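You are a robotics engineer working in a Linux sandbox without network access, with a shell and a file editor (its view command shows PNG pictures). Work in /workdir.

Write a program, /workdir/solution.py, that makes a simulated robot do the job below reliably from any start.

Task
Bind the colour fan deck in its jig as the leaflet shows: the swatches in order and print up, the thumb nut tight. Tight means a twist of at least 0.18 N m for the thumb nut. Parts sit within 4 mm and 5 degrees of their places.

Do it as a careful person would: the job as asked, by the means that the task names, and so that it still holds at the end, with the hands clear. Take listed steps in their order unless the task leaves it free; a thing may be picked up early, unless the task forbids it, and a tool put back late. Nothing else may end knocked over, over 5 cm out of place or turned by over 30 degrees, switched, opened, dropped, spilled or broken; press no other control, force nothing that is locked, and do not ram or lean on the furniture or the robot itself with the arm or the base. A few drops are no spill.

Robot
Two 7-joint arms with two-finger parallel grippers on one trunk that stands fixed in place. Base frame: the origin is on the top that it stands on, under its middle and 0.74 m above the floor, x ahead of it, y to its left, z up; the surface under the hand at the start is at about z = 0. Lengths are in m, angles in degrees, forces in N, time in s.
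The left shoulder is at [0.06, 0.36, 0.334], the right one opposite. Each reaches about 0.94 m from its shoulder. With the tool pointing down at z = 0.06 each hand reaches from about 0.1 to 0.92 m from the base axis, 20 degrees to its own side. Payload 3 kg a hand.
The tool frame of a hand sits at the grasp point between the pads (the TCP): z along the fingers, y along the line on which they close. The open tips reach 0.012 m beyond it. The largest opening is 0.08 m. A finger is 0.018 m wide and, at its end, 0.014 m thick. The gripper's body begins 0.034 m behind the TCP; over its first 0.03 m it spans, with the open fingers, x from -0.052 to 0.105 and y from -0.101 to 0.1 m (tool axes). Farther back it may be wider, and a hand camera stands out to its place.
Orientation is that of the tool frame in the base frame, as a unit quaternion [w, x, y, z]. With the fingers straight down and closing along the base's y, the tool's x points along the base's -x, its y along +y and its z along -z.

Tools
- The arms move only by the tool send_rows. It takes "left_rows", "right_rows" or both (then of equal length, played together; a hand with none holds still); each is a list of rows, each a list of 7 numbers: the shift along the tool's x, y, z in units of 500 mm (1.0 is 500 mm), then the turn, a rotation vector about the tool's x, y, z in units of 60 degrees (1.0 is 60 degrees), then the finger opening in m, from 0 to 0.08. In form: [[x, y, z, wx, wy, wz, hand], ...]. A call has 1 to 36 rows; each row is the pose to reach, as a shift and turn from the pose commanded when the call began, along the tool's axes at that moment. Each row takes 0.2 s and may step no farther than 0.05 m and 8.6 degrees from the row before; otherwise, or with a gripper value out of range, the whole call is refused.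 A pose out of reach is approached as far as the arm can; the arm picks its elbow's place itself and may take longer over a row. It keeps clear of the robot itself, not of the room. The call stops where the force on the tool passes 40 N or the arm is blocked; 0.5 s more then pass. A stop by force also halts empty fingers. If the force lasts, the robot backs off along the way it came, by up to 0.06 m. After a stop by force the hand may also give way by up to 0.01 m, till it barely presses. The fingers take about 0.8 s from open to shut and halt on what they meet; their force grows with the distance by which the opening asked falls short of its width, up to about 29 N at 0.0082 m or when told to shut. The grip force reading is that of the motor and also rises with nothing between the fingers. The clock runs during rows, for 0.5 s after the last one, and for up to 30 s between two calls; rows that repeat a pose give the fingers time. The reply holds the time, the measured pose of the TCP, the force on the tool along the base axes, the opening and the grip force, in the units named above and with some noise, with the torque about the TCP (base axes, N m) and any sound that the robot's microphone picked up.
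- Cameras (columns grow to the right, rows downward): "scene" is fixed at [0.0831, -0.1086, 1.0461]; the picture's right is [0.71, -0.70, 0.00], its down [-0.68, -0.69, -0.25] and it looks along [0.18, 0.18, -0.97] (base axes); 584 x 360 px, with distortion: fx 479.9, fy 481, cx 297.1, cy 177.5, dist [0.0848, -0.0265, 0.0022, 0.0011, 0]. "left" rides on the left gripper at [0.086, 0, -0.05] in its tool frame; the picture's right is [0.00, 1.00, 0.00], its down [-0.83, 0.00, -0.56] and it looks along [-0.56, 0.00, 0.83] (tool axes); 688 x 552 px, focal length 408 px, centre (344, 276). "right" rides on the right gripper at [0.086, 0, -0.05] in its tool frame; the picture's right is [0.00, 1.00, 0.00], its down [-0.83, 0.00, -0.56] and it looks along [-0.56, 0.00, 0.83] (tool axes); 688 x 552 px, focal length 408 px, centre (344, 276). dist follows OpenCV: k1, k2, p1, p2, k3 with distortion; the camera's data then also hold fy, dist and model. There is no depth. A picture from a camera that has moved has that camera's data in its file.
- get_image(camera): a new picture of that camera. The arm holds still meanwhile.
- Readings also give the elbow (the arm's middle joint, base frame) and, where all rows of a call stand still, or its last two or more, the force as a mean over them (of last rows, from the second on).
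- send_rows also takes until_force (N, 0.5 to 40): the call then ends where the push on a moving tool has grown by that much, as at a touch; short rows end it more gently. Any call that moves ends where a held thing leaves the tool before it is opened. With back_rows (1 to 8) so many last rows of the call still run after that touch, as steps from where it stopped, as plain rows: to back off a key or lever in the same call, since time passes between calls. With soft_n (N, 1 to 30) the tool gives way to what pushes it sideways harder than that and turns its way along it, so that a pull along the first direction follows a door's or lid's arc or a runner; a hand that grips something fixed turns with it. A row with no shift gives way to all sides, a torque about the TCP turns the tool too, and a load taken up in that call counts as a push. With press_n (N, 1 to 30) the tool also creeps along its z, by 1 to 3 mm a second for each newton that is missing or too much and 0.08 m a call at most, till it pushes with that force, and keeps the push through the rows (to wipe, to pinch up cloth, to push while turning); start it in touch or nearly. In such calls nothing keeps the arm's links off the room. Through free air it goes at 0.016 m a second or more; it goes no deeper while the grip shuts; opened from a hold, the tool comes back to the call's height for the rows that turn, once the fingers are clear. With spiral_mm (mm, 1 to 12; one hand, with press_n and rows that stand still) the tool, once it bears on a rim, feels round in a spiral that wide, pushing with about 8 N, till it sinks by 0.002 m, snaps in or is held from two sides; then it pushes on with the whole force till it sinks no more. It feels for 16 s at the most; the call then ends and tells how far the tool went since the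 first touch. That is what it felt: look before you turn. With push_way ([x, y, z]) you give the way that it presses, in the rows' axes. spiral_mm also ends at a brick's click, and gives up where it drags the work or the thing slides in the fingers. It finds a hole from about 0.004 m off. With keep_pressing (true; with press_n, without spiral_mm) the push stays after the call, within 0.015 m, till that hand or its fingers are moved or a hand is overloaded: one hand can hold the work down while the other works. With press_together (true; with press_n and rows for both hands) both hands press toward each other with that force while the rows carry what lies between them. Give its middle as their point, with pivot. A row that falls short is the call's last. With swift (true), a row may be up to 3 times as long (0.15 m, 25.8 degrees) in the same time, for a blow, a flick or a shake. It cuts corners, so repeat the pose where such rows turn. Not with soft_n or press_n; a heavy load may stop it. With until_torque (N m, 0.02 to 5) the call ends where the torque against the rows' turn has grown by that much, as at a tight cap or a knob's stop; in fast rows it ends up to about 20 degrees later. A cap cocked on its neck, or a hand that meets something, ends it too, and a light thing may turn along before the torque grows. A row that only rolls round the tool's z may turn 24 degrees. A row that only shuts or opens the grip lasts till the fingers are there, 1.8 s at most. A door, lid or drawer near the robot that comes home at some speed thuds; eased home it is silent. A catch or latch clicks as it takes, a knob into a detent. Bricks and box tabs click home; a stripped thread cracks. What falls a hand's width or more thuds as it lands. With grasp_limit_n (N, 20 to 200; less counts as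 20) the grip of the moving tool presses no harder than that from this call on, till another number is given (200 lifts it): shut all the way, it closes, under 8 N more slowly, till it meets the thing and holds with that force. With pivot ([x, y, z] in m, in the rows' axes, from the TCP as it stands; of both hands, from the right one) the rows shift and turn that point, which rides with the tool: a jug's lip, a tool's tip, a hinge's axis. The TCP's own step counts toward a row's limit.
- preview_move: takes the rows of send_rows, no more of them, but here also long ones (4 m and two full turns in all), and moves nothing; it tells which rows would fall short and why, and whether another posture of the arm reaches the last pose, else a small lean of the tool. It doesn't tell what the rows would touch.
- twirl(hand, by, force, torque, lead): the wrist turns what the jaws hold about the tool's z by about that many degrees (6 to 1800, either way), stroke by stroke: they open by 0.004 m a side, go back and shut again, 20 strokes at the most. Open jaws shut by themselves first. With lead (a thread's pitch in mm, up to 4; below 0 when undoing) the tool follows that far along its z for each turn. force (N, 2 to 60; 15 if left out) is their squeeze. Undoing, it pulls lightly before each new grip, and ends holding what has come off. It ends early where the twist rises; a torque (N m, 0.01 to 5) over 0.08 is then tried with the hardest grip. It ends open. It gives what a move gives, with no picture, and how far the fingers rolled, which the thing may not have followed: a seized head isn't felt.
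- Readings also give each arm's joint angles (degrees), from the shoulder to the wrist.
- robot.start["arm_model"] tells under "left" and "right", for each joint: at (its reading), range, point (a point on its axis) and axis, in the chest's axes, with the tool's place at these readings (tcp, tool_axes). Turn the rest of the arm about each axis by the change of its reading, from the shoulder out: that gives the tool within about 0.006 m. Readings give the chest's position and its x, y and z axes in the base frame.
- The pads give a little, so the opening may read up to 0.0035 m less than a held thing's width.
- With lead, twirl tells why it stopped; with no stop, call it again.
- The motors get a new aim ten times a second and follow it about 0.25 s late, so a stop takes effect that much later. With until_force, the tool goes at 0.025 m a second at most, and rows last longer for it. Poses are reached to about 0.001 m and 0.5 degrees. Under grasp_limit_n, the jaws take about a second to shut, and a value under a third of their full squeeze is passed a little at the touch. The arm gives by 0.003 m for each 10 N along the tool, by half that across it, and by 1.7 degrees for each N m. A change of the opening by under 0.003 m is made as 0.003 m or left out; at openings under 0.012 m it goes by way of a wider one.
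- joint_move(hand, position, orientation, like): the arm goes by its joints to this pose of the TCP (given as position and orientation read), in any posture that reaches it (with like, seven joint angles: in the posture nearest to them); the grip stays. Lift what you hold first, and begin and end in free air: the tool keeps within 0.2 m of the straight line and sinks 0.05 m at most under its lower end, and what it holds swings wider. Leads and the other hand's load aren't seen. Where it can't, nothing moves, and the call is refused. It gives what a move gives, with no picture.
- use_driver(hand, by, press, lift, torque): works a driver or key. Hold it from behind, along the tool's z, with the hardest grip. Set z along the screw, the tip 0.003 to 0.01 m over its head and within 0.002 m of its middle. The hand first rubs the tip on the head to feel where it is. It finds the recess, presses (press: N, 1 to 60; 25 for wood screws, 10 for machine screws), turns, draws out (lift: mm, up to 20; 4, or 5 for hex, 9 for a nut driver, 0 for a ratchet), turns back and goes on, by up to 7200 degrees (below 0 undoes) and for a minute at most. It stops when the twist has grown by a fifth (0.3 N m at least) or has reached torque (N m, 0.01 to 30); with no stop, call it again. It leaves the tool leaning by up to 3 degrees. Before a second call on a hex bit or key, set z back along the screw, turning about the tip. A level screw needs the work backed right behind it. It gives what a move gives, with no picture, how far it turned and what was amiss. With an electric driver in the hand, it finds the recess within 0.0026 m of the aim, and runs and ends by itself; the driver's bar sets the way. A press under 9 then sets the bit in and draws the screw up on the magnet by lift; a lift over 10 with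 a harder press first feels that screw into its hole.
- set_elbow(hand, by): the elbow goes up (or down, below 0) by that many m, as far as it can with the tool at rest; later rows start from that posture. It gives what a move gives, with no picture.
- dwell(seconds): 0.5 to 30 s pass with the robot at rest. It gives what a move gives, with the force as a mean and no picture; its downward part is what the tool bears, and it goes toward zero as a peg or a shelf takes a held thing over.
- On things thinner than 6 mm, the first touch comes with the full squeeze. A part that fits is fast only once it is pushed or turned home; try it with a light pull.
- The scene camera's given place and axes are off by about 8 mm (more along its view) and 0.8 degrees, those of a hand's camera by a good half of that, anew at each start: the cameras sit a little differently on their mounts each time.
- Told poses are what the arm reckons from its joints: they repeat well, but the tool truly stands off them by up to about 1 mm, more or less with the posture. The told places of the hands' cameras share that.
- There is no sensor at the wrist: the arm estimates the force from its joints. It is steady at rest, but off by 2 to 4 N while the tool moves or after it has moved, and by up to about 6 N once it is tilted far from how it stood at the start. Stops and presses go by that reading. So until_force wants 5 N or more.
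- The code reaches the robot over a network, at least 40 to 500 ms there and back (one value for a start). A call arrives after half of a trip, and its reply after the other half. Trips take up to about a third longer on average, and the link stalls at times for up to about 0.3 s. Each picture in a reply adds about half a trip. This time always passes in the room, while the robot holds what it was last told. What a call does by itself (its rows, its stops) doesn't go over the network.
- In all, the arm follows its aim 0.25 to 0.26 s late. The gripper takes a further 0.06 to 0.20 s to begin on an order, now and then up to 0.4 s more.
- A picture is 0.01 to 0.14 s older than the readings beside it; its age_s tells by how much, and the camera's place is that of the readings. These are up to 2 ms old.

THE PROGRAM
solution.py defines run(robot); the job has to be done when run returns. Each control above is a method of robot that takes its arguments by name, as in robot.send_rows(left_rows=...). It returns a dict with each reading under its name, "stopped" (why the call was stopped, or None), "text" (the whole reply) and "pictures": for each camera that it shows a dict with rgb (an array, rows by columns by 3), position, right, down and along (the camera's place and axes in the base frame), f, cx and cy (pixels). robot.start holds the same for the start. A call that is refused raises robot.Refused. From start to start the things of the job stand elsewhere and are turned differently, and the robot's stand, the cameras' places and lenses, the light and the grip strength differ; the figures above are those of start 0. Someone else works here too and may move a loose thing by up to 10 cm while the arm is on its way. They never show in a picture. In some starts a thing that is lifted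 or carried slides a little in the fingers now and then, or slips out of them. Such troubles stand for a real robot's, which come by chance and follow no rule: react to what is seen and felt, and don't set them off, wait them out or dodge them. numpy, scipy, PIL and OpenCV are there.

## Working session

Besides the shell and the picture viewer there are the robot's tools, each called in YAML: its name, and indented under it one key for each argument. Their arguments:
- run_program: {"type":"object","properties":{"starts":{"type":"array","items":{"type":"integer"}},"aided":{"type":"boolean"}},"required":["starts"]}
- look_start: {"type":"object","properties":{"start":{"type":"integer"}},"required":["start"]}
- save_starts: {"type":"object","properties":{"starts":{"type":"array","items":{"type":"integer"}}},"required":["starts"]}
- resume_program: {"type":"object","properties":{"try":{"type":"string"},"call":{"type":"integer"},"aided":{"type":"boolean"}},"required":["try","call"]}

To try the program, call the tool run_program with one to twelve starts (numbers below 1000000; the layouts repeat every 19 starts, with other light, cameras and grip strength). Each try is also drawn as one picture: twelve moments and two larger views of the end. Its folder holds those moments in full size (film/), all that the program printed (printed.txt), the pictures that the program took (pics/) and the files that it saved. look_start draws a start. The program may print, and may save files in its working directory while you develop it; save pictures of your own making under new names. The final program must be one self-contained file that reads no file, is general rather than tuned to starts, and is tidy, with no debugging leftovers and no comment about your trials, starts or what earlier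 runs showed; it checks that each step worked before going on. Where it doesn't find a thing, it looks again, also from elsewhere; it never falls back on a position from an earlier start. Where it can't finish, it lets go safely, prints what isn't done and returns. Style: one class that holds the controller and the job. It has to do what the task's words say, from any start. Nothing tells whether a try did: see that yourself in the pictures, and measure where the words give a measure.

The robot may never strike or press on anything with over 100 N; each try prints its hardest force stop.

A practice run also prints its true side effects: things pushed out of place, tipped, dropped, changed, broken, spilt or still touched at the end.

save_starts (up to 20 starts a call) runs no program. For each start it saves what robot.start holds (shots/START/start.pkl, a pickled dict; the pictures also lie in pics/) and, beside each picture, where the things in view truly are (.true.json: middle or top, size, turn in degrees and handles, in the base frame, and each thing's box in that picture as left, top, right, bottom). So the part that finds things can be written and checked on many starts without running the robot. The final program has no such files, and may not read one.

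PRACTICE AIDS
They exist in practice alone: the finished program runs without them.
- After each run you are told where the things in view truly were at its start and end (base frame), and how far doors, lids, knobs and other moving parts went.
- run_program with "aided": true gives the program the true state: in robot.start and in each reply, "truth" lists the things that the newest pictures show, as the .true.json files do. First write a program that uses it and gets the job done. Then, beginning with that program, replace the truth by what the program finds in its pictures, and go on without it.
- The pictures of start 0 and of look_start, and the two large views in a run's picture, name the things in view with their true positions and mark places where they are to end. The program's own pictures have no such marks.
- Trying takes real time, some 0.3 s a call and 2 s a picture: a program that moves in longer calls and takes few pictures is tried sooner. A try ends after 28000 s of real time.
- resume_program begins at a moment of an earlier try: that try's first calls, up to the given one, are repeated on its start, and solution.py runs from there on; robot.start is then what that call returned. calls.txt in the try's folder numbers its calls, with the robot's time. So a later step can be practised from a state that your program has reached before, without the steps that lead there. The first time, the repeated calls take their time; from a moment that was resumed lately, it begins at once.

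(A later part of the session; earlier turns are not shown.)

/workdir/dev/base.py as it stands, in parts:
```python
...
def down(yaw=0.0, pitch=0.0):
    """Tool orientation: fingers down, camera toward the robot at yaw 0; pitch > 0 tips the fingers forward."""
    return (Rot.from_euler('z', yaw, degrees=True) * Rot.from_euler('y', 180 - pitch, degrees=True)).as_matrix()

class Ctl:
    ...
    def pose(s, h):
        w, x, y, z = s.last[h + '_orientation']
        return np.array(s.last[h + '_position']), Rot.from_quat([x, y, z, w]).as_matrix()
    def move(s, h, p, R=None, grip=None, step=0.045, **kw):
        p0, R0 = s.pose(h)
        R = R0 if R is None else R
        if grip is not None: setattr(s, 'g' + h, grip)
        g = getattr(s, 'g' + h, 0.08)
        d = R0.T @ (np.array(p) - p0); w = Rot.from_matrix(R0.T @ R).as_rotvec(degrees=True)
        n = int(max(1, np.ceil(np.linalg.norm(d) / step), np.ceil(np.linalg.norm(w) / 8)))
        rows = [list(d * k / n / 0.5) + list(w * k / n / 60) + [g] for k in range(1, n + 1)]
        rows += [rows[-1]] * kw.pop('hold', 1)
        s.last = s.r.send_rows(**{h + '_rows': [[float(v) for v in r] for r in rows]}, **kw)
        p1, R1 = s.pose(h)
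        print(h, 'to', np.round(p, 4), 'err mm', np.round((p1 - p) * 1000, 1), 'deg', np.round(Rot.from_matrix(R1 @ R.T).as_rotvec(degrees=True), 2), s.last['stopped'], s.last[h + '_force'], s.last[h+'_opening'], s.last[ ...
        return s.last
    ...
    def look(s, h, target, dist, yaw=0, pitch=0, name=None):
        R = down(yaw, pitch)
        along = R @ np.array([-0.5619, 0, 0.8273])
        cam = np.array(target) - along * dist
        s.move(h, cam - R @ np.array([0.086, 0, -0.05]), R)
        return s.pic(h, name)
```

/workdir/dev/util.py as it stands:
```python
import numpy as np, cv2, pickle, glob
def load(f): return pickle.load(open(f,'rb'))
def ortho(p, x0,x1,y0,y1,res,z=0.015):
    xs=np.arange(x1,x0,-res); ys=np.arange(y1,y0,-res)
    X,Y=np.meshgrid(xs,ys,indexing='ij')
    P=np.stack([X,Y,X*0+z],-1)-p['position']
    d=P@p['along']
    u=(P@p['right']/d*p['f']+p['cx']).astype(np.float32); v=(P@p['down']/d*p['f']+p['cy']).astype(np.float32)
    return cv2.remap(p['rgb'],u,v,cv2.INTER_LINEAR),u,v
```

View /tmp/a.png

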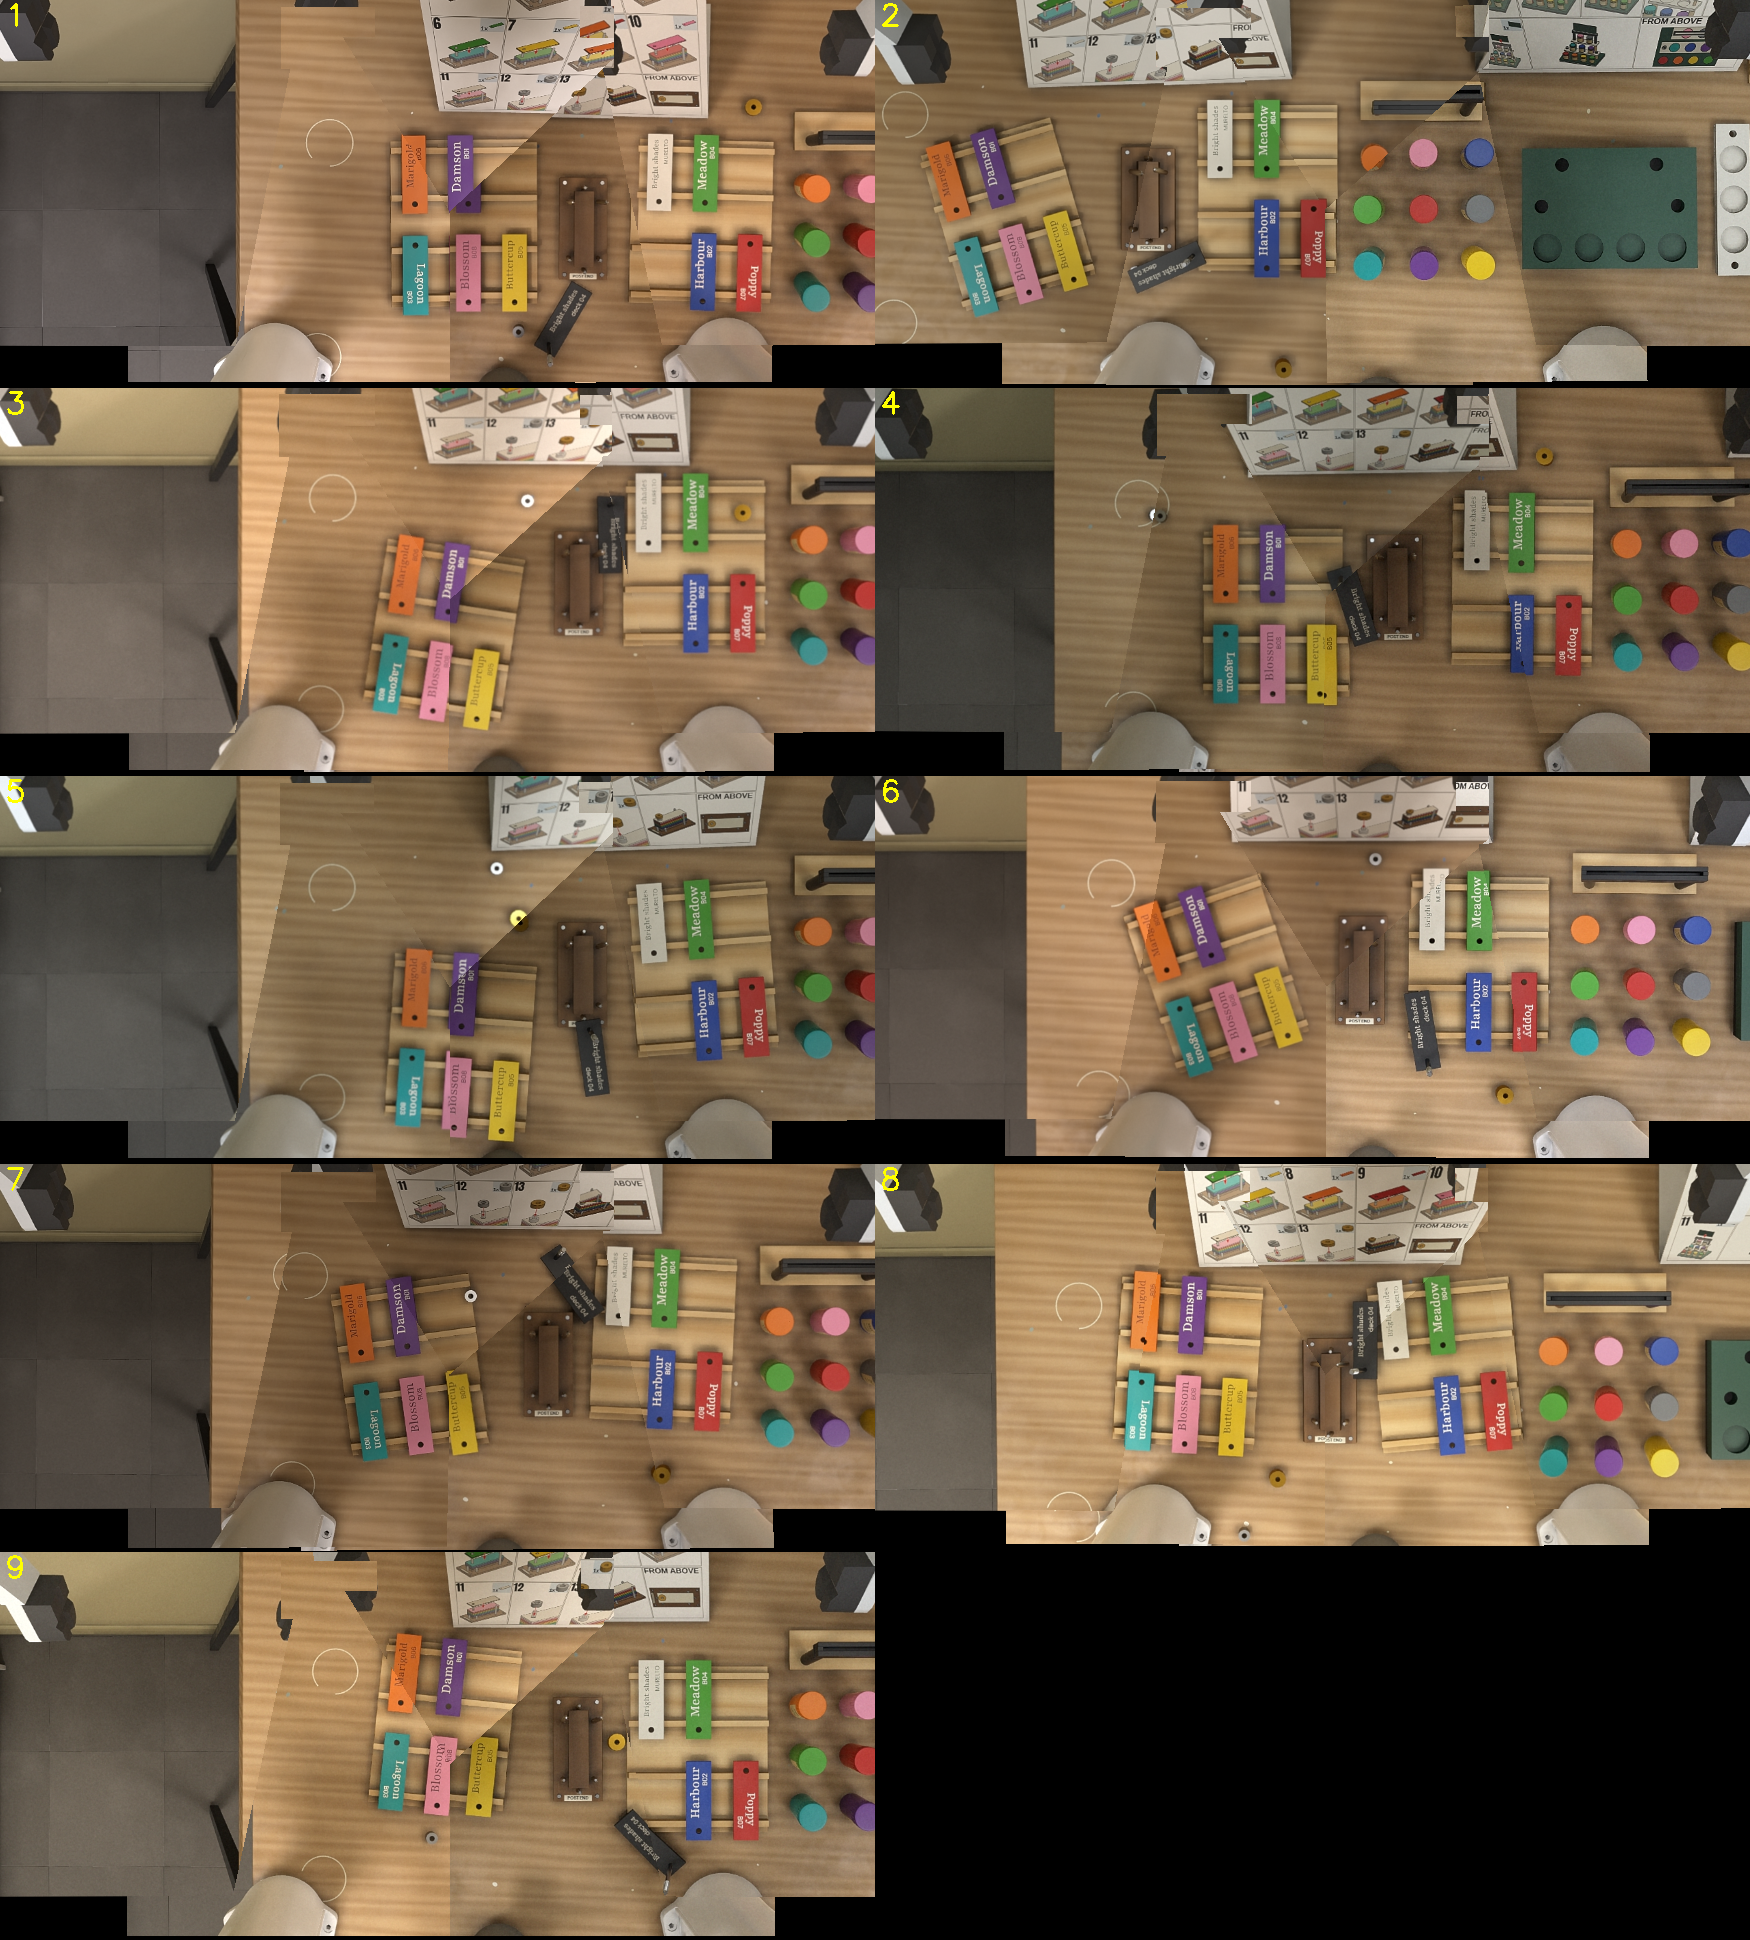

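```bash
cd /workdir; sed -i "s/        print(h, 'to',/        log(h, 'to',/" dev/base.py; cat >> dev/base.py <<'EOF'

def log(*a):
    with open('log.txt', 'a') as f: print(*a, file=f)
EOF
cat dev/base.py > solution.py; cat >> solution.py <<'EOF'

def run(robot):
    c = Ctl(robot)
    for h in ('left', 'right'):
        p, R = c.pose(h)
        c.move(h, [min(p[0], 0.5), p[1], 0.38])
    c.look('left', [0.40, 0.52, 0.0], 0.46, 0, -34.2, 'over')
    c.look('right', [0.40, -0.34, 0.0], 0.46, 0, -34.2, 'over')
    c.look('right', [0.26, -0.06, 0.0], 0.46, 0, -34.2, 'over')
    c.move('right', [0.35, -0.6, 0.35], down())
    c.look('left', [0.28, 0.20, 0.0], 0.46, 0, -34.2, 'over')
    c.look('left', [0.45, 0.04, 0.0], 0.46, 0, -34.2, 'over')
EOF
```

```text
(no output)
```

run_program:
  starts: [10,11,12,13,14,15,16,17,18]
  aided: true

```text
start 10: the program ran to its end; ended at 18 s after 13 calls; force stops 0; side effects: none; picture: runs/005_start10/film.png
truly, at the start (base frame, m): back cover middle [0.194, -0.242, 0.045], turned -58.0 degrees; purple swatch middle [0.362, 0.138, 0.016], turned -65.0 degrees; blue swatch middle [0.237, -0.319, 0.016], turned -92.0 degrees; teal swatch middle [0.185, 0.139, 0.016], turned 115.0 degrees; green swatch middle [0.397, -0.326, 0.016], turned -92.0 degrees; yellow swatch middle [0.248, 0.003, 0.016], turned -65.0 degrees; orange swatch middle [0.33, 0.206, 0.016], turned -65.0 degrees; red swatch middle [0.234, -0.394, 0.016], turned 88.0 degrees; pink swatch middle [0.216, 0.071, 0.016], turned -65.0 degrees; front cover middle [0.4, -0.251, 0.016], turned -92.0 degrees; spacer collar middle [0.453, -0.151, 0.005], turned -150.0 degrees; thumb nut middle [0.556, -0.407, 0.007], turned 77.0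 degrees; leaflet middle [0.59, -0.125, 0.133], turned -87.0 degrees; ribbed drying board middle [0.317, -0.323, 0.007], turned -92.0 degrees; orange tester pot middle [0.404, -0.491, 0.026], turned -120.0 degrees; sign arch middle [0.479, -0.57, 0.048], turned -90.0 degrees
truly, at the end (base frame, m): back cover middle [0.194, -0.242, 0.045], turned -58.0 degrees; purple swatch middle [0.362, 0.138, 0.016], turned -65.0 degrees; blue swatch middle [0.237, -0.319, 0.016], turned -92.0 degrees; teal swatch middle [0.185, 0.139, 0.016], turned 115.0 degrees; green swatch middle [0.397, -0.326, 0.016], turned -92.0 degrees; yellow swatch middle [0.248, 0.003, 0.016], turned -65.0 degrees; orange swatch middle [0.33, 0.206, 0.016], turned -65.0 degrees; red swatch middle [0.234, -0.394, 0.016], turned 88.0 degrees; pink swatch middle [0.216, 0.071, 0.016], turned -65.0 degrees; front cover middle [0.4, -0.251, 0.016], turned -92.0 degrees; spacer collar middle [0.453, -0.151, 0.005], turned -150.0 degrees; thumb nut middle [0.556, -0.407, 0.007], turned 77.0 degrees; sign arch middle [0.479, -0.57, 0.048], turned -90.0 degrees; red tester pot middle [0.322, -0.573, 0.026], turned -65.0 degrees; pink tester pot middle [0.404, -0.573, 0.026], turned -60.0 degrees; grey tester pot middle [0.322, -0.655, 0.026], turned -110.0 degrees

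start 11: the program ran to its end; ended at 22 s after 13 calls; force stops 0; side effects: none; picture: runs/005_start11/film.png
truly, at the start (base frame, m): purple swatch middle [0.379, 0.108, 0.016], turned -91.0 degrees; blue swatch middle [0.257, -0.277, 0.016], turned -89.0 degrees; teal swatch middle [0.22, 0.185, 0.016], turned 89.0 degrees; green swatch middle [0.417, -0.274, 0.016], turned -89.0 degrees; yellow swatch middle [0.218, 0.035, 0.016], turned -91.0 degrees; orange swatch middle [0.38, 0.183, 0.016], turned -91.0 degrees; red swatch middle [0.258, -0.352, 0.016], turned 91.0 degrees; pink swatch middle [0.219, 0.11, 0.016], turned -91.0 degrees; front cover middle [0.415, -0.199, 0.016], turned -89.0 degrees; spacer collar middle [0.545, 0.229, 0.005], turned -103.0 degrees; thumb nut middle [0.451, -0.096, 0.007], turned -20.0 degrees; leaflet middle [0.622, -0.079, 0.133], turned -89.0 degrees; ribbed drying board middle [0.299, 0.109, 0.007], turned -91.0 degrees
truly, at the end (base frame, m): back cover middle [0.135, -0.051, 0.031], turned -177.0 degrees; purple swatch middle [0.379, 0.108, 0.016], turned -91.0 degrees; blue swatch middle [0.257, -0.277, 0.016], turned -89.0 degrees; teal swatch middle [0.22, 0.185, 0.016], turned 89.0 degrees; green swatch middle [0.417, -0.274, 0.016], turned -89.0 degrees; yellow swatch middle [0.218, 0.035, 0.016], turned -91.0 degrees; orange swatch middle [0.38, 0.183, 0.016], turned -91.0 degrees; red swatch middle [0.258, -0.352, 0.016], turned 91.0 degrees; pink swatch middle [0.219, 0.11, 0.016], turned -91.0 degrees; front cover middle [0.415, -0.199, 0.016], turned -89.0 degrees; spacer collar middle [0.545, 0.229, 0.005], turned -103.0 degrees; thumb nut middle [0.451, -0.096, 0.007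], turned -20.0 degrees; sign arch middle [0.479, -0.52, 0.048], turned -90.0 degrees; grey tester pot middle [0.322, -0.605, 0.026], turned -110.0 degrees; blue tester pot middle [0.404, -0.605, 0.026], turned -125.0 degrees; red tester pot middle [0.322, -0.523, 0.026], turned -65.0 degrees

start 12: the program ran to its end; ended at 21 s after 13 calls; force stops 0; side effects: none; picture: runs/005_start12/film.png
truly, at the start (base frame, m): back cover middle [0.21, -0.117, 0.039], turned -11.0 degrees; purple swatch middle [0.357, 0.138, 0.016], turned -91.0 degrees; blue swatch middle [0.245, -0.277, 0.016], turned -92.0 degrees; green swatch middle [0.405, -0.281, 0.016], turned -92.0 degrees; yellow swatch middle [0.195, 0.067, 0.016], turned -91.0 degrees; orange swatch middle [0.358, 0.213, 0.016], turned -91.0 degrees; red swatch middle [0.243, -0.352, 0.016], turned 88.0 degrees; pink swatch middle [0.197, 0.142, 0.016], turned -91.0 degrees; front cover middle [0.407, -0.206, 0.016], turned -92.0 degrees; spacer collar middle [0.129, -0.118, 0.005], turned 4.0 degrees; thumb nut middle [0.404, -0.336, 0.012], turned -112.0 degrees; leaflet middle [0.598, -0.067, 0.133], turned -88.0 degrees; sign arch middle [0.479, -0.52, 0.048], turned -90.0 degrees; orange tester pot middle [0.404, -0.441, 0.026], turned -120.0 degrees; ribbed drying board middle [0.325, -0.279, 0.007], turned -92.0 degrees; ribbed drying board middle [0.277, 0.14, 0.007], turned -91.0 degrees
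truly, at the end (base frame, m): back cover middle [0.21, -0.117, 0.039], turned -11.0 degrees; purple swatch middle [0.357, 0.138, 0.016], turned -91.0 degrees; blue swatch middle [0.245, -0.277, 0.016], turned -92.0 degrees; teal swatch middle [0.199, 0.217, 0.016], turned 89.0 degrees; green swatch middle [0.405, -0.281, 0.016], turned -92.0 degrees; yellow swatch middle [0.195, 0.067, 0.016], turned -91.0 degrees; orange swatch middle [0.358, 0.213, 0.016], turned -91.0 degrees; red swatch middle [0.243, -0.352, 0.016], turned 88.0 degrees; pink swatch middle [0.197, 0.142, 0.016], turned -91.0 degrees; front cover middle [0.407, -0.206, 0.016], turned -92.0 degrees; thumb nut middle [0.404, -0.336, 0.012], turned -112.0 degrees; leaflet middle [0.598, -0.067, 0.133], turned -88.0 degrees; sign arch middle [0.479, -0.52, 0.048], turned -90.0 degrees; grey tester pot middle [0.322, -0.605, 0.026], turned -110.0 degrees; blue tester pot middle [0.404, -0.605, 0.026], turned -125.0 degrees; red tester pot middle [0.322, -0.523, 0.026], turned -65.0 degrees

start 13: the program ran to its end; ended at 20 s after 13 calls; force stops 0; side effects: none; picture: runs/005_start13/film.png
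truly, at the start (base frame, m): purple swatch middle [0.438, 0.162, 0.016], turned -91.0 degrees; blue swatch middle [0.233, -0.216, 0.016], turned -94.0 degrees; teal swatch middle [0.279, 0.239, 0.016], turned 89.0 degrees; green swatch middle [0.392, -0.228, 0.016], turned -94.0 degrees; yellow swatch middle [0.277, 0.089, 0.016], turned -91.0 degrees; orange swatch middle [0.439, 0.237, 0.016], turned -91.0 degrees; red swatch middle [0.227, -0.291, 0.016], turned 86.0 degrees; pink swatch middle [0.278, 0.164, 0.016], turned -91.0 degrees; front cover middle [0.398, -0.153, 0.016], turned -94.0 degrees; spacer collar middle [0.283, 0.037, 0.005], turned 106.0 degrees; thumb nut middle [0.501, 0.002, 0.007], turned -101.0 degrees; leaflet middle [0.636, -0.092, 0.133], turned -91.0 degrees; ribbed drying board middle [0.358, 0.163, 0.007], turned -91.0 degrees; ribbed drying board middle [0.312, -0.222, 0.007], turned -94.0 degrees; orange tester pot middle [0.404, -0.391, 0.026], turned -120.0 degrees; sign arch middle [0.479, -0.47, 0.048], turned -90.0 degrees
truly, at the end (base frame, m): back cover middle [0.168, 0.02, 0.031], turned 2.0 degrees; purple swatch middle [0.438, 0.162, 0.016], turned -91.0 degrees; blue swatch middle [0.233, -0.216, 0.016], turned -94.0 degrees; teal swatch middle [0.279, 0.239, 0.016], turned 89.0 degrees; green swatch middle [0.392, -0.228, 0.016], turned -94.0 degrees; yellow swatch middle [0.277, 0.089, 0.016], turned -91.0 degrees; orange swatch middle [0.439, 0.237, 0.016], turned -91.0 degrees; red swatch middle [0.227, -0.291, 0.016], turned 86.0 degrees; pink swatch middle [0.278, 0.164, 0.016], turned -91.0 degrees; front cover middle [0.398, -0.153, 0.016], turned -94.0 degrees; spacer collar middle [0.283, 0.037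, 0.005], turned 106.0 degrees; thumb nut middle [0.501, 0.002, 0.007], turned -101.0 degrees; grey tester pot middle [0.322, -0.555, 0.026], turned -110.0 degrees; blue tester pot middle [0.404, -0.555, 0.026], turned -125.0 degrees; sign arch middle [0.479, -0.47, 0.048], turned -90.0 degrees; leaflet middle [0.636, -0.092, 0.133], turned -91.0 degrees

start 14: the program ran to its end; ended at 22 s after 13 calls; force stops 0; side effects: none; picture: runs/005_start14/film.png
truly, at the start (base frame, m): back cover middle [0.121, 0.118, 0.031], turned 23.0 degrees; purple swatch middle [0.389, 0.171, 0.016], turned -97.0 degrees; blue swatch middle [0.241, -0.222, 0.016], turned -91.0 degrees; teal swatch middle [0.24, 0.266, 0.016], turned 83.0 degrees; green swatch middle [0.401, -0.225, 0.016], turned -91.0 degrees; yellow swatch middle [0.22, 0.117, 0.016], turned -97.0 degrees; orange swatch middle [0.398, 0.245, 0.016], turned -97.0 degrees; red swatch middle [0.24, -0.297, 0.016], turned 89.0 degrees; pink swatch middle [0.23, 0.191, 0.016], turned -97.0 degrees; front cover middle [0.403, -0.15, 0.016], turned -91.0 degrees; spacer collar middle [0.399, 0.022, 0.005], turned -17.0 degrees; thumb nut middle [0.475, -0.034, 0.007], turned -64.0 degrees; leaflet middle [0.636, 0.009, 0.133], turned -93.0 degrees; ribbed drying board middle [0.309, 0.181, 0.007], turned -97.0 degrees
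truly, at the end (base frame, m): back cover middle [0.121, 0.118, 0.031], turned 23.0 degrees; purple swatch middle [0.389, 0.171, 0.016], turned -97.0 degrees; blue swatch middle [0.241, -0.222, 0.016], turned -91.0 degrees; teal swatch middle [0.24, 0.266, 0.016], turned 83.0 degrees; green swatch middle [0.401, -0.225, 0.016], turned -91.0 degrees; yellow swatch middle [0.22, 0.117, 0.016], turned -97.0 degrees; orange swatch middle [0.398, 0.245, 0.016], turned -97.0 degrees; red swatch middle [0.24, -0.297, 0.016], turned 89.0 degrees; pink swatch middle [0.23, 0.191, 0.016], turned -97.0 degrees; front cover middle [0.403, -0.15, 0.016], turned -91.0 degrees; spacer collar middle [0.399, 0.022, 0.005], turned -17.0 degrees; thumb nut middle [0.475, -0.034, 0.007], turned -64.0 degrees; leaflet middle [0.636, 0.009, 0.133], turned -93.0 degrees; grey tester pot middle [0.322, -0.555, 0.026], turned -110.0 degrees; blue tester pot middle [0.404, -0.555, 0.026], turned -125.0 degrees; sign arch middle [0.479, -0.47, 0.048], turned -90.0 degrees

start 15: the program ran to its end; ended at 22 s after 13 calls; force stops 0; side effects: none; picture: runs/005_start15/film.png
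truly, at the start (base frame, m): back cover middle [0.365, 0.124, 0.045], turned -134.0 degrees; purple swatch middle [0.351, 0.218, 0.016], turned -90.0 degrees; blue swatch middle [0.146, -0.138, 0.016], turned -100.0 degrees; teal swatch middle [0.191, 0.293, 0.016], turned 90.0 degrees; green swatch middle [0.303, -0.165, 0.016], turned -100.0 degrees; yellow swatch middle [0.19, 0.143, 0.016], turned -90.0 degrees; orange swatch middle [0.351, 0.293, 0.016], turned -90.0 degrees; red swatch middle [0.133, -0.212, 0.016], turned 80.0 degrees; pink swatch middle [0.191, 0.218, 0.016], turned -90.0 degrees; front cover middle [0.316, -0.091, 0.016], turned -100.0 degrees; spacer collar middle [0.468, 0.324, 0.005], turned 43.0 degrees; thumb nut middle [0.422, -0.255, 0.007], turned -56.0 degrees; leaflet middle [0.634, 0.118, 0.133], turned -86.0 degrees
truly, at the end (base frame, m): back cover middle [0.365, 0.124, 0.045], turned -134.0 degrees; purple swatch middle [0.351, 0.218, 0.016], turned -90.0 degrees; blue swatch middle [0.146, -0.138, 0.016], turned -100.0 degrees; teal swatch middle [0.191, 0.293, 0.016], turned 90.0 degrees; green swatch middle [0.303, -0.165, 0.016], turned -100.0 degrees; yellow swatch middle [0.19, 0.143, 0.016], turned -90.0 degrees; orange swatch middle [0.351, 0.293, 0.016], turned -90.0 degrees; red swatch middle [0.133, -0.212, 0.016], turned 80.0 degrees; pink swatch middle [0.191, 0.218, 0.016], turned -90.0 degrees; front cover middle [0.316, -0.091, 0.016], turned -100.0 degrees; spacer collar middle [0.468, 0.324, 0.005], turned 43.0 degrees; thumb nut middle [0.422, -0.255, 0.007], turned -56.0 degrees; leaflet middle [0.634, 0.118, 0.133], turned -86.0 degrees; grey tester pot middle [0.322, -0.505, 0.026], turned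 -110.0 degrees; blue tester pot middle [0.404, -0.505, 0.026], turned -125.0 degrees; display base middle [0.325, -0.72, 0.013], turned -90.0 degrees

start 16: the program ran to its end; ended at 17 s after 13 calls; force stops 0; side effects: none; picture: runs/005_start16/film.png
truly, at the start (base frame, m): back cover middle [0.265, -0.236, 0.044], turned -131.0 degrees; purple swatch middle [0.444, 0.106, 0.016], turned -82.0 degrees; blue swatch middle [0.239, -0.325, 0.016], turned -90.0 degrees; teal swatch middle [0.276, 0.16, 0.016], turned 98.0 degrees; green swatch middle [0.399, -0.325, 0.016], turned -90.0 degrees; yellow swatch middle [0.296, 0.011, 0.016], turned -82.0 degrees; orange swatch middle [0.435, 0.181, 0.016], turned -82.0 degrees; red swatch middle [0.239, -0.4, 0.016], turned 90.0 degrees; pink swatch middle [0.286, 0.085, 0.016], turned -82.0 degrees; front cover middle [0.398, -0.25, 0.016], turned -90.0 degrees; spacer collar middle [0.479, -0.137, 0.005], turned -133.0 degrees; thumb nut middle [0.399, -0.4, 0.012], turned 90.0 degrees; leaflet middle [0.637, -0.123, 0.133], turned -88.0 degrees; ribbed drying board middle [0.319, -0.325, 0.007], turned -90.0 degrees; orange tester pot middle [0.404, -0.491, 0.026], turned -120.0 degrees; sign arch middle [0.479, -0.57, 0.048], turned -90.0 degrees
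truly, at the end (base frame, m): back cover middle [0.265, -0.236, 0.044], turned -131.0 degrees; purple swatch middle [0.444, 0.106, 0.016], turned -82.0 degrees; blue swatch middle [0.239, -0.325, 0.016], turned -90.0 degrees; teal swatch middle [0.276, 0.16, 0.016], turned 98.0 degrees; green swatch middle [0.399, -0.325, 0.016], turned -90.0 degrees; yellow swatch middle [0.296, 0.011, 0.016], turned -82.0 degrees; orange swatch middle [0.435, 0.181, 0.016], turned -82.0 degrees; red swatch middle [0.239, -0.4, 0.016], turned 90.0 degrees; pink swatch middle [0.286, 0.085, 0.016], turned -82.0 degrees; front cover middle [0.398, -0.25, 0.016], turned -90.0 degrees; spacer collar middle [0.479, -0.137, 0.005], turned -133.0 degrees; thumb nut middle [0.399, -0.4, 0.012], turned 90.0 degrees; sign arch middle [0.479, -0.57, 0.048], turned -90.0 degrees; red tester pot middle [0.322, -0.573, 0.026], turned -65.0 degrees; pink tester pot middle [0.404, -0.573, 0.026], turned -60.0 degrees; grey tester pot middle [0.322, -0.655, 0.026], turned -110.0 degrees

start 17: the program ran to its end; ended at 18 s after 13 calls; force stops 0; side effects: none; picture: runs/005_start17/film.png
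truly, at the start (base frame, m): back cover middle [0.368, -0.058, 0.031], turned -83.0 degrees; purple swatch middle [0.411, 0.119, 0.016], turned -74.0 degrees; blue swatch middle [0.253, -0.315, 0.016], turned -90.0 degrees; teal swatch middle [0.236, 0.147, 0.016], turned 106.0 degrees; green swatch middle [0.413, -0.315, 0.016], turned -90.0 degrees; yellow swatch middle [0.278, 0.003, 0.016], turned -74.0 degrees; orange swatch middle [0.39, 0.191, 0.016], turned -74.0 degrees; red swatch middle [0.253, -0.39, 0.016], turned 90.0 degrees; pink swatch middle [0.257, 0.075, 0.016], turned -74.0 degrees; front cover middle [0.412, -0.24, 0.016], turned -90.0 degrees; spacer collar middle [0.204, -0.131, 0.005], turned -3.0 degrees; thumb nut middle [0.579, -0.427, 0.007], turned -144.0 degrees; leaflet middle [0.62, -0.133, 0.133], turned -94.0 degrees; ribbed drying board middle [0.333, -0.315, 0.007], turned -90.0 degrees; orange tester pot middle [0.404, -0.491, 0.026], turned -120.0 degrees; sign arch middle [0.479, -0.57, 0.048], turned -90.0 degrees
truly, at the end (base frame, m): back cover middle [0.368, -0.058, 0.031], turned -83.0 degrees; purple swatch middle [0.411, 0.119, 0.016], turned -74.0 degrees; blue swatch middle [0.253, -0.315, 0.016], turned -90.0 degrees; teal swatch middle [0.236, 0.147, 0.016], turned 106.0 degrees; green swatch middle [0.413, -0.315, 0.016], turned -90.0 degrees; yellow swatch middle [0.278, 0.003, 0.016], turned -74.0 degrees; orange swatch middle [0.39, 0.191, 0.016], turned -74.0 degrees; red swatch middle [0.253, -0.39, 0.016], turned 90.0 degrees; pink swatch middle [0.257, 0.075, 0.016], turned -74.0 degrees; front cover middle [0.412, -0.24, 0.016], turned -90.0 degrees; spacer collar middle [0.204, -0.131, 0.005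], turned -3.0 degrees; thumb nut middle [0.579, -0.427, 0.007], turned -144.0 degrees; sign arch middle [0.479, -0.57, 0.048], turned -90.0 degrees; red tester pot middle [0.322, -0.573, 0.026], turned -65.0 degrees; grey tester pot middle [0.322, -0.655, 0.026], turned -110.0 degrees; pink tester pot middle [0.404, -0.573, 0.026], turned -60.0 degrees

start 18: the program ran to its end; ended at 19 s after 13 calls; force stops 0; side effects: none; picture: runs/005_start18/film.png
truly, at the start (base frame, m): back cover middle [0.159, -0.066, 0.035], turned -95.0 degrees; purple swatch middle [0.315, 0.154, 0.016], turned -97.0 degrees; blue swatch middle [0.249, -0.228, 0.016], turned -89.0 degrees; teal swatch middle [0.166, 0.249, 0.016], turned 83.0 degrees; green swatch middle [0.409, -0.226, 0.016], turned -89.0 degrees; yellow swatch middle [0.146, 0.101, 0.016], turned -97.0 degrees; orange swatch middle [0.324, 0.229, 0.016], turned -97.0 degrees; red swatch middle [0.25, -0.303, 0.016], turned 91.0 degrees; pink swatch middle [0.156, 0.175, 0.016], turned -97.0 degrees; front cover middle [0.408, -0.151, 0.016], turned -89.0 degrees; spacer collar middle [0.431, 0.112, 0.005], turned 42.0 degrees; thumb nut middle [0.434, -0.077, 0.007], turned -159.0 degrees; leaflet middle [0.593, 0.01, 0.133], turned -90.0 degrees; sign arch middle [0.429, -0.47, 0.048], turned -90.0 degrees; ribbed drying board middle [0.329, -0.227, 0.007], turned -89.0 degrees; orange tester pot middle [0.354, -0.391, 0.026], turned -120.0 degrees
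truly, at the end (base frame, m): back cover middle [0.159, -0.066, 0.035], turned -95.0 degrees; purple swatch middle [0.315, 0.154, 0.016], turned -97.0 degrees; blue swatch middle [0.249, -0.228, 0.016], turned -89.0 degrees; teal swatch middle [0.166, 0.249, 0.016], turned 83.0 degrees; green swatch middle [0.409, -0.226, 0.016], turned -89.0 degrees; yellow swatch middle [0.146, 0.101, 0.016], turned -97.0 degrees; orange swatch middle [0.324, 0.229, 0.016], turned -97.0 degrees; red swatch middle [0.25, -0.303, 0.016], turned 91.0 degrees; pink swatch middle [0.156, 0.175, 0.016], turned -97.0 degrees; front cover middle [0.408, -0.151, 0.016], turned -89.0 degrees; spacer collar middle [0.431, 0.112, 0.005], turned 42.0 degrees; thumb nut middle [0.434, -0.077, 0.007], turned -159.0 degrees; leaflet middle [0.593, 0.01, 0.133], turned -90.0 degrees; sign arch middle [0.429, -0.47, 0.048], turned -90.0 degrees; blue tester pot middle [0.354, -0.555, 0.026], turned -125.0 degrees; grey tester pot middle [0.272, -0.555, 0.026], turned -110.0 degrees
```

```bash
cd /workdir; python3 - <<'EOF'
import sys; sys.path.insert(0,'dev')
from util import *
from scipy.spatial.transform import Rotation as Rot
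def fk(m,q):
    R=np.eye(3); t=np.zeros(3)
    for a,p,q0,qq in zip(m['axis'],m['point'],m['at'],q):
        a=np.array(a)/np.linalg.norm(a); p=np.array(p)
        Rj=Rot.from_rotvec(a*np.radians(qq-q0)).as_matrix()
        t=t+R@(p-Rj@p); R=R@Rj
    return R@np.array(m['tcp'])+t+[0,0,0.334], R@np.array(m['tool_axes']).T
M=load('shots/0/start.pkl')['arm_model']
for f in sorted(glob.glob('runs/003_start0/v*.pkl'))+sorted(glob.glob('runs/004_start1/v*over.pkl')):
    p=load(f); L=p['last']
    h=min(('left','right'),key=lambda h:np.linalg.norm(np.array(L[h+'_position'])-p['position']))
    w,x,y,z=L[h+'_orientation']; R=Rot.from_quat([x,y,z,w]).as_matrix(); t=np.array(L[h+'_position'])
    C=np.stack([p['right'],p['down'],p['along']],1)
    N=np.array([[0,1,0],[-0.8273,0,-0.5619],[-0.5619,0,0.8273]]).T
    t2,R2=fk(M[h],L[h+'_joint angles'])
    print(f[-14:],h,np.round(R.T@(p['position']-t)*1000,1),np.round(Rot.from_matrix(R.T@C@N.T).as_rotvec(degrees=True),2),np.round((t2-t)*1000,1),np.round(Rot.from_matrix(R2.T@C@N.T).as_rotvec(degrees=True),2))
print(list(p['reply']))
print([t for t in load('runs/003_start0/v009_over.pkl')['reply']['truth'] if 'arch' in t['name'] or 'orange t' in t['name']])
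EOF
```

```text
/v000_leaf.pkl right [ 85.9  -0.1 -50.3] [ 0.   -0.02  0.11] [ 0.2 -0.6 -0.2] [-0.01  0.01  0.06]
/v001_leaf.pkl right [ 86.1  -0.3 -50.6] [-0.01  0.01  0.03] [0.2 0.  0.6] [0.07 0.01 0.01]
/v002_leaf.pkl right [ 85.8  -0.  -50.6] [ 0.06 -0.05  0.02] [ 0.5 -0.1  0.7] [ 0.08  0.03 -0.01]
/v003_leaf.pkl right [ 86.5   0.2 -50.5] [ 0.09 -0.1   0.  ] [ 0.2 -0.   0.1] [0.03 0.03 0.13]
0/v004_jig.pkl right [ 86.2   0.3 -50.9] [ 0.01 -0.01  0.13] [0.2 0.2 0.3] [-0.02  0.04  0.1 ]
0/v005_jig.pkl right [ 86.1   0.  -50.8] [0.03 0.03 0.13] [-0.3 -0.1 -0.3] [ 0.03 -0.03  0.05]
0/v006_jig.pkl right [ 86.5  -0.3 -50.7] [-0.08 -0.06  0.14] [-0.1 -0.  -0.4] [ 0.03 -0.04  0.19]
0/v007_jig.pkl right [ 85.7  -0.1 -50.6] [-0.04  0.04  0.03] [-0.1  0.5  0. ] [0.03 0.01 0.07]
0/v008_nut.pkl right [ 86.   -0.1 -50.7] [-0.02 -0.01  0.02] [0.2 0.1 0. ] [ 0.   -0.05  0.1 ]
/v009_over.pkl right [ 86.    0.  -50.8] [0.05 0.11 0.15] [-0.5  0.1 -0.1] [-0.06  0.05  0.06]
010_collar.pkl left [ 87.2  -0.1 -49.5] [ 0.09 -0.03  0.03] [ 0.2 -0.7  0.2] [-0.07  0.04  0.11]
/v011_over.pkl left [ 86.2   0.3 -49.7] [-0.02  0.    0.05] [-0.2 -0.2  0.3] [0.05 0.01 0.06]
/v000_over.pkl left [ 85.7   0.9 -49.8] [-0.12  0.01  0.07] [-0.4  0.1 -0. ] [-0.22 -0.09  0.05]
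/v001_over.pkl right [ 86.2   0.1 -50.8] [ 0.01 -0.02  0.03] [ 0.2 -0.1  0. ] [0.06 0.04 0.  ]
/v002_over.pkl right [ 86.1  -0.6 -50.9] [-0.12 -0.02  0.02] [ 0.  -0.5  0.2] [-0.11 -0.    0.06]
/v003_over.pkl left [ 85.4   1.2 -49.6] [0.   0.02 0.09] [ 0.2  0.  -0.1] [-0.05 -0.05  0.11]
/v004_over.pkl left [ 85.5   0.9 -49.9] [-0.07  0.04  0.07] [ 0.  -0.2  0.1] [-0.    0.03  0.05]
['stopped', 'text', 'taken', 'truth']
[{'name': 'orange tester pot', 'centre': [0.404, -0.391, 0.026], 'size': [0.041, 0.041, 0.052], 'yaw': -120.0, 'tilt': 0, 'foot_top_z': [0.0, 0.052]}, {'name': 'sign arch', 'centre': [0.479, -0.47, 0.048], 'size': [0.17, 0.019, 0.08], 'yaw': -90.0, 'tilt': 0, 'foot_top_z': [0.008, 0.088]}]
```

```bash
cd /workdir; cat >> dev/util.py <<'EOF'
def truth(s):
    import json
    T={}
    s=s%19
    def add(t):
        n=t['name']
        if 'board' in n: n+=' %.0f'%(t['centre'][1]*10)
        if n=='leaflet' and n in T and T[n]['centre'][1]>t['centre'][1]: return
        T[n]=t
    for c in ('scene','left','right'):
        for t in json.load(open(f'/workdir/shots/{s}/pics/000_{c}.true.json'))['things']: add(t)
    for f in sorted(glob.glob(f'/workdir/runs/00[45]_start{s}/v*.pkl')):
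        for t in load(f)['reply']['truth']: add(t)
    return T
def hand_of(p):
    return min(('left','right'),key=lambda h:np.linalg.norm(np.array(p['last'][h+'_position'])-p['position']))
EOF
python3 - <<'EOF'
import sys; sys.path.insert(0,'dev')
from util import *
import collections
TT={s:truth(s) for s in range(19)}; pickle.dump(TT,open('dev/truth.pkl','wb'))
C=collections.defaultdict(list); W=[]
for s in range(19):
    T=TT[s]
    print(s,T['sign arch']['centre'][:2],T['spacer collar']['centre'],T['thumb nut']['centre'],end=' | ')
    for f in sorted(glob.glob(f'runs/00[45]_start{s}/v*over.pkl')):
        p=load(f)
        im,u,v=ortho(p,0.1,0.5,-0.5,0.42,0.004,0.0)
        ok=(u>0)&(u<687)&(v>0)&(v<405)
        px=im[ok].astype(float); wood=np.median(px,0); W.append(wood)
        for n,t in T.items():
            if 'swatch' in n or 'cover' in n or 'nut' in n or 'collar' in n:
                a=np.radians(t['yaw']+90); c=np.array(t['centre'])
                if 'nut' in n or 'collar' in n:
                    continue
                g=np.array([[x,y] for x in np.linspace(-.04,.04,20) for y in np.linspace(-.01,.01,6)])
                P=np.c_[c[:2]+g@np.array([[np.cos(a),np.sin(a)],[-np.sin(a),np.cos(a)]]),np.full(len(g),0.018)]-p['position']
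                d=P@p['along']; uu=P@p['right']/d*p['f']+344; vv=P@p['down']/d*p['f']+276
                if uu.min()<5 or uu.max()>680 or vv.min()<5 or vv.max()>400: continue
                col=np.median(p['rgb'][vv.astype(int),uu.astype(int)],0)
                C[n].append(col/wood*[160,125,90])
print(); W=np.array(W); print('wood',np.percentile(W,[0,50,100],axis=0), np.percentile(W/W[:,1:2],[0,50,100],axis=0).round(2))
for n,c in C.items():
    c=np.array(c); ch=c/c.sum(1,keepdims=True)
    print(n,len(c),np.median(c,0).round(),'chroma',np.median(ch,0).round(3),'maxdev',np.linalg.norm(ch-np.median(ch,0),axis=1).max().round(3),'sum',np.percentile(c.sum(1),[0,50,100]).round())
EOF
```

```text
0 [0.479, -0.47] [0.332, 0.31, 0.005] [0.464, -0.284, 0.012] | 1 [0.429, -0.57] [0.113, -0.024, 0.005] [0.483, -0.401, 0.007] | 2 [0.479, -0.07] [0.216, 0.395, 0.005] [0.059, 0.152, 0.007] | 3 [0.479, -0.57] [0.466, -0.045, 0.005] [0.448, -0.39, 0.012] | 4 [0.479, -0.47] [0.454, 0.344, 0.005] [0.544, -0.266, 0.007] | 5 [0.479, -0.57] [0.5, 0.004, 0.005] [0.418, -0.03, 0.007] | 6 [0.479, -0.42] [0.512, 0.0, 0.005] [0.138, -0.215, 0.007] | 7 [0.479, -0.52] [0.437, 0.05, 0.01] [0.157, -0.261, 0.007] | 8 [0.429, -0.37] [0.049, 0.21, 0.005] [0.142, 0.155, 0.007] | 9 [0.479, -0.57] [0.196, 0.109, 0.005] [0.346, -0.192, 0.007] | 10 [0.479, -0.57] [0.453, -0.151, 0.005] [0.556, -0.407, 0.007] | 11 [0.479, -0.52] [0.545, 0.229, 0.005] [0.451, -0.096, 0.007] | 12 [0.479, -0.52] [0.129, -0.118, 0.005] [0.404, -0.336, 0.012] | 13 [0.479, -0.47] [0.283, 0.037, 0.005] [0.501, 0.002, 0.007] | 14 [0.479, -0.47] [0.399, 0.022, 0.005] [0.475, -0.034, 0.007] | 15 [0.479, -0.42] [0.468, 0.324, 0.005] [0.422, -0.255, 0.007] | 16 [0.479, -0.57] [0.479, -0.137, 0.005] [0.399, -0.4, 0.012] | 17 [0.479,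 -0.57] [0.204, -0.131, 0.005] [0.579, -0.427, 0.007] | 18 [0.429, -0.47] [0.431, 0.112, 0.005] [0.434, -0.077, 0.007] | 
wood [[ 99.  83.  57.]
 [141. 112.  80.]
 [206. 163. 127.]] [[1.14 1.   0.65]
 [1.26 1.   0.71]
 [1.35 1.   0.79]]
teal swatch 60 [ 53. 130. 125.] chroma [0.177 0.419 0.403] maxdev 0.078 sum [240. 309. 446.]
orange swatch 53 [207. 109.  49.] chroma [0.572 0.296 0.133] maxdev 0.052 sum [301. 365. 434.]
blue swatch 53 [ 76.  92. 167.] chroma [0.227 0.276 0.498] maxdev 0.061 sum [291. 334. 395.]
green swatch 41 [106. 168.  80.] chroma [0.298 0.476 0.227] maxdev 0.042 sum [296. 351. 431.]
red swatch 45 [207.  74.  67.] chroma [0.596 0.21  0.194] maxdev 0.038 sum [308. 346. 384.]
front cover 49 [244. 230. 214.] chroma [0.355 0.334 0.31 ] maxdev 0.031 sum [548. 686. 820.]
back cover 52 [72. 69. 67.] chroma [0.345 0.33  0.325] maxdev 0.069 sum [148. 210. 322.]
purple swatch 45 [110.  72. 128.] chroma [0.355 0.234 0.412] maxdev 0.031 sum [250. 310. 363.]
yellow swatch 54 [228. 188.  54.] chroma [0.485 0.401 0.111] maxdev 0.062 sum [384. 468. 578.]
pink swatch 55 [209. 130. 148.] chroma [0.432 0.265 0.304] maxdev 0.023 sum [407. 488. 623.]
```

```bash
cd /workdir; cat >> dev/base.py <<'EOF'

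def preview(c, h, poses):
    p0, R0 = c.pose(h)
    rows = [[float(v) for v in list(R0.T @ (np.array(p) - p0) / 0.5) + list(Rot.from_matrix(R0.T @ R).as_rotvec(degrees=True) / 60) + [0.055]] for p, R in poses]
    try:
        return c.r.preview_move(**{h + '_rows': rows})
    except c.r.Refused as e:
        return {'text': 'REFUSED ' + str(e)}
EOF
cat dev/base.py > solution.py; cat >> solution.py <<'EOF'

def run(robot):
    c = Ctl(robot)
    for h in ('left', 'right'):
        p, R = c.pose(h)
        c.move(h, [min(p[0], 0.5), p[1], 0.38])
    c.move('right', [0.3, -0.68, 0.35], down())
    c.move('left', [0.35, -0.03, 0.2], down())
    for k in range(4):
        r = robot.dwell(seconds=0.5); log(r['left_position'], r['left_orientation'], r['left_force'], r['clock'])
    first = True
    for name, xy, yaws in [('mast', (0.0, 0.0), (180,)), ('yellow5', (0.127, -0.004), (0,)), ('blue1', (0.204, -0.32), (0,)), ('blue10', (0.227, -0.32), (0,)), ('blue3', (0.277, -0.32), (0,)), ('red1', (0.223, -0.395), (179, -179)), ('nut7', (0.157, -0.261), (-90, -135)),  ('pink15', (0.181, 0.218), (0,)), ('jig2', (0.32, 0.37), (0,)), ('nut2', (0.285, 0.37), (0, 90, 179)), ('teal2', (0.21, 0.646), (-164, 170))]:
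        for yaw in yaws:
            for pitch in (0, -20):
                r = preview(c, 'left', [([0.36, xy[1] / 2, 0.2], down(yaw / 2)), ([xy[0], xy[1], 0.12], down(yaw, pitch)), ([xy[0], xy[1], 0.024], down(yaw, pitch))])
                if first: log(r); first = False
                log(name, yaw, pitch, r['text'])
EOF
```

```text
(no output)
```

run_program:
  starts: [0]
  aided: true

```text
start 0: the program ran to its end; ended at 15 s after 40 calls; force stops 0; side effects: none; picture: runs/006_start0/film.png
truly, at the start (base frame, m): back cover middle [0.391, 0.036, 0.044], turned -124.0 degrees; purple swatch middle [0.363, 0.155, 0.016], turned -89.0 degrees; blue swatch middle [0.297, -0.227, 0.016], turned -84.0 degrees; teal swatch middle [0.202, 0.227, 0.016], turned 91.0 degrees; green swatch middle [0.456, -0.209, 0.016], turned -84.0 degrees; yellow swatch middle [0.205, 0.077, 0.016], turned -89.0 degrees; orange swatch middle [0.362, 0.23, 0.016], turned -89.0 degrees; red swatch middle [0.305, -0.301, 0.016], turned 96.0 degrees; pink swatch middle [0.203, 0.152, 0.016], turned -89.0 degrees; front cover middle [0.448, -0.135, 0.016], turned -84.0 degrees; spacer collar middle [0.332, 0.31, 0.005], turned -29.0 degrees; thumb nut middle [0.464, -0.284, 0.012], turned 96.0 degrees; leaflet middle [0.638, -0.011, 0.133], turned -91.0 degrees; ribbed drying board middle [0.283, 0.153, 0.007], turned -89.0 degrees; ribbed drying board middle [0.376, -0.218, 0.007], turned -84.0 degrees
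truly, at the end (base frame, m): purple swatch middle [0.363, 0.155, 0.016], turned -89.0 degrees; blue swatch middle [0.297, -0.227, 0.016], turned -84.0 degrees; teal swatch middle [0.202, 0.227, 0.016], turned 91.0 degrees; green swatch middle [0.456, -0.209, 0.016], turned -84.0 degrees; yellow swatch middle [0.205, 0.077, 0.016], turned -89.0 degrees; orange swatch middle [0.362, 0.23, 0.016], turned -89.0 degrees; red swatch middle [0.305, -0.301, 0.016], turned 96.0 degrees; pink swatch middle [0.203, 0.152, 0.016], turned -89.0 degrees; front cover middle [0.448, -0.135, 0.016], turned -84.0 degrees; thumb nut middle [0.464, -0.284, 0.012], turned 96.0 degrees; ribbed drying board middle [0.376, -0.218, 0.007], turned -84.0 degrees; ribbed drying board middle [0.283, 0.153, 0.007], turned -89.0 degrees; leaflet middle [0.638, -0.011, 0.133], turned -91.0 degrees; grey tester pot middle [0.322, -0.555, 0.026], turned -110.0 degrees; display base middle [0.325, -0.77, 0.013], turned -90.0 degrees; yellow tester pot middle [0.24, -0.555, 0.026], turned -80.0 degrees
```

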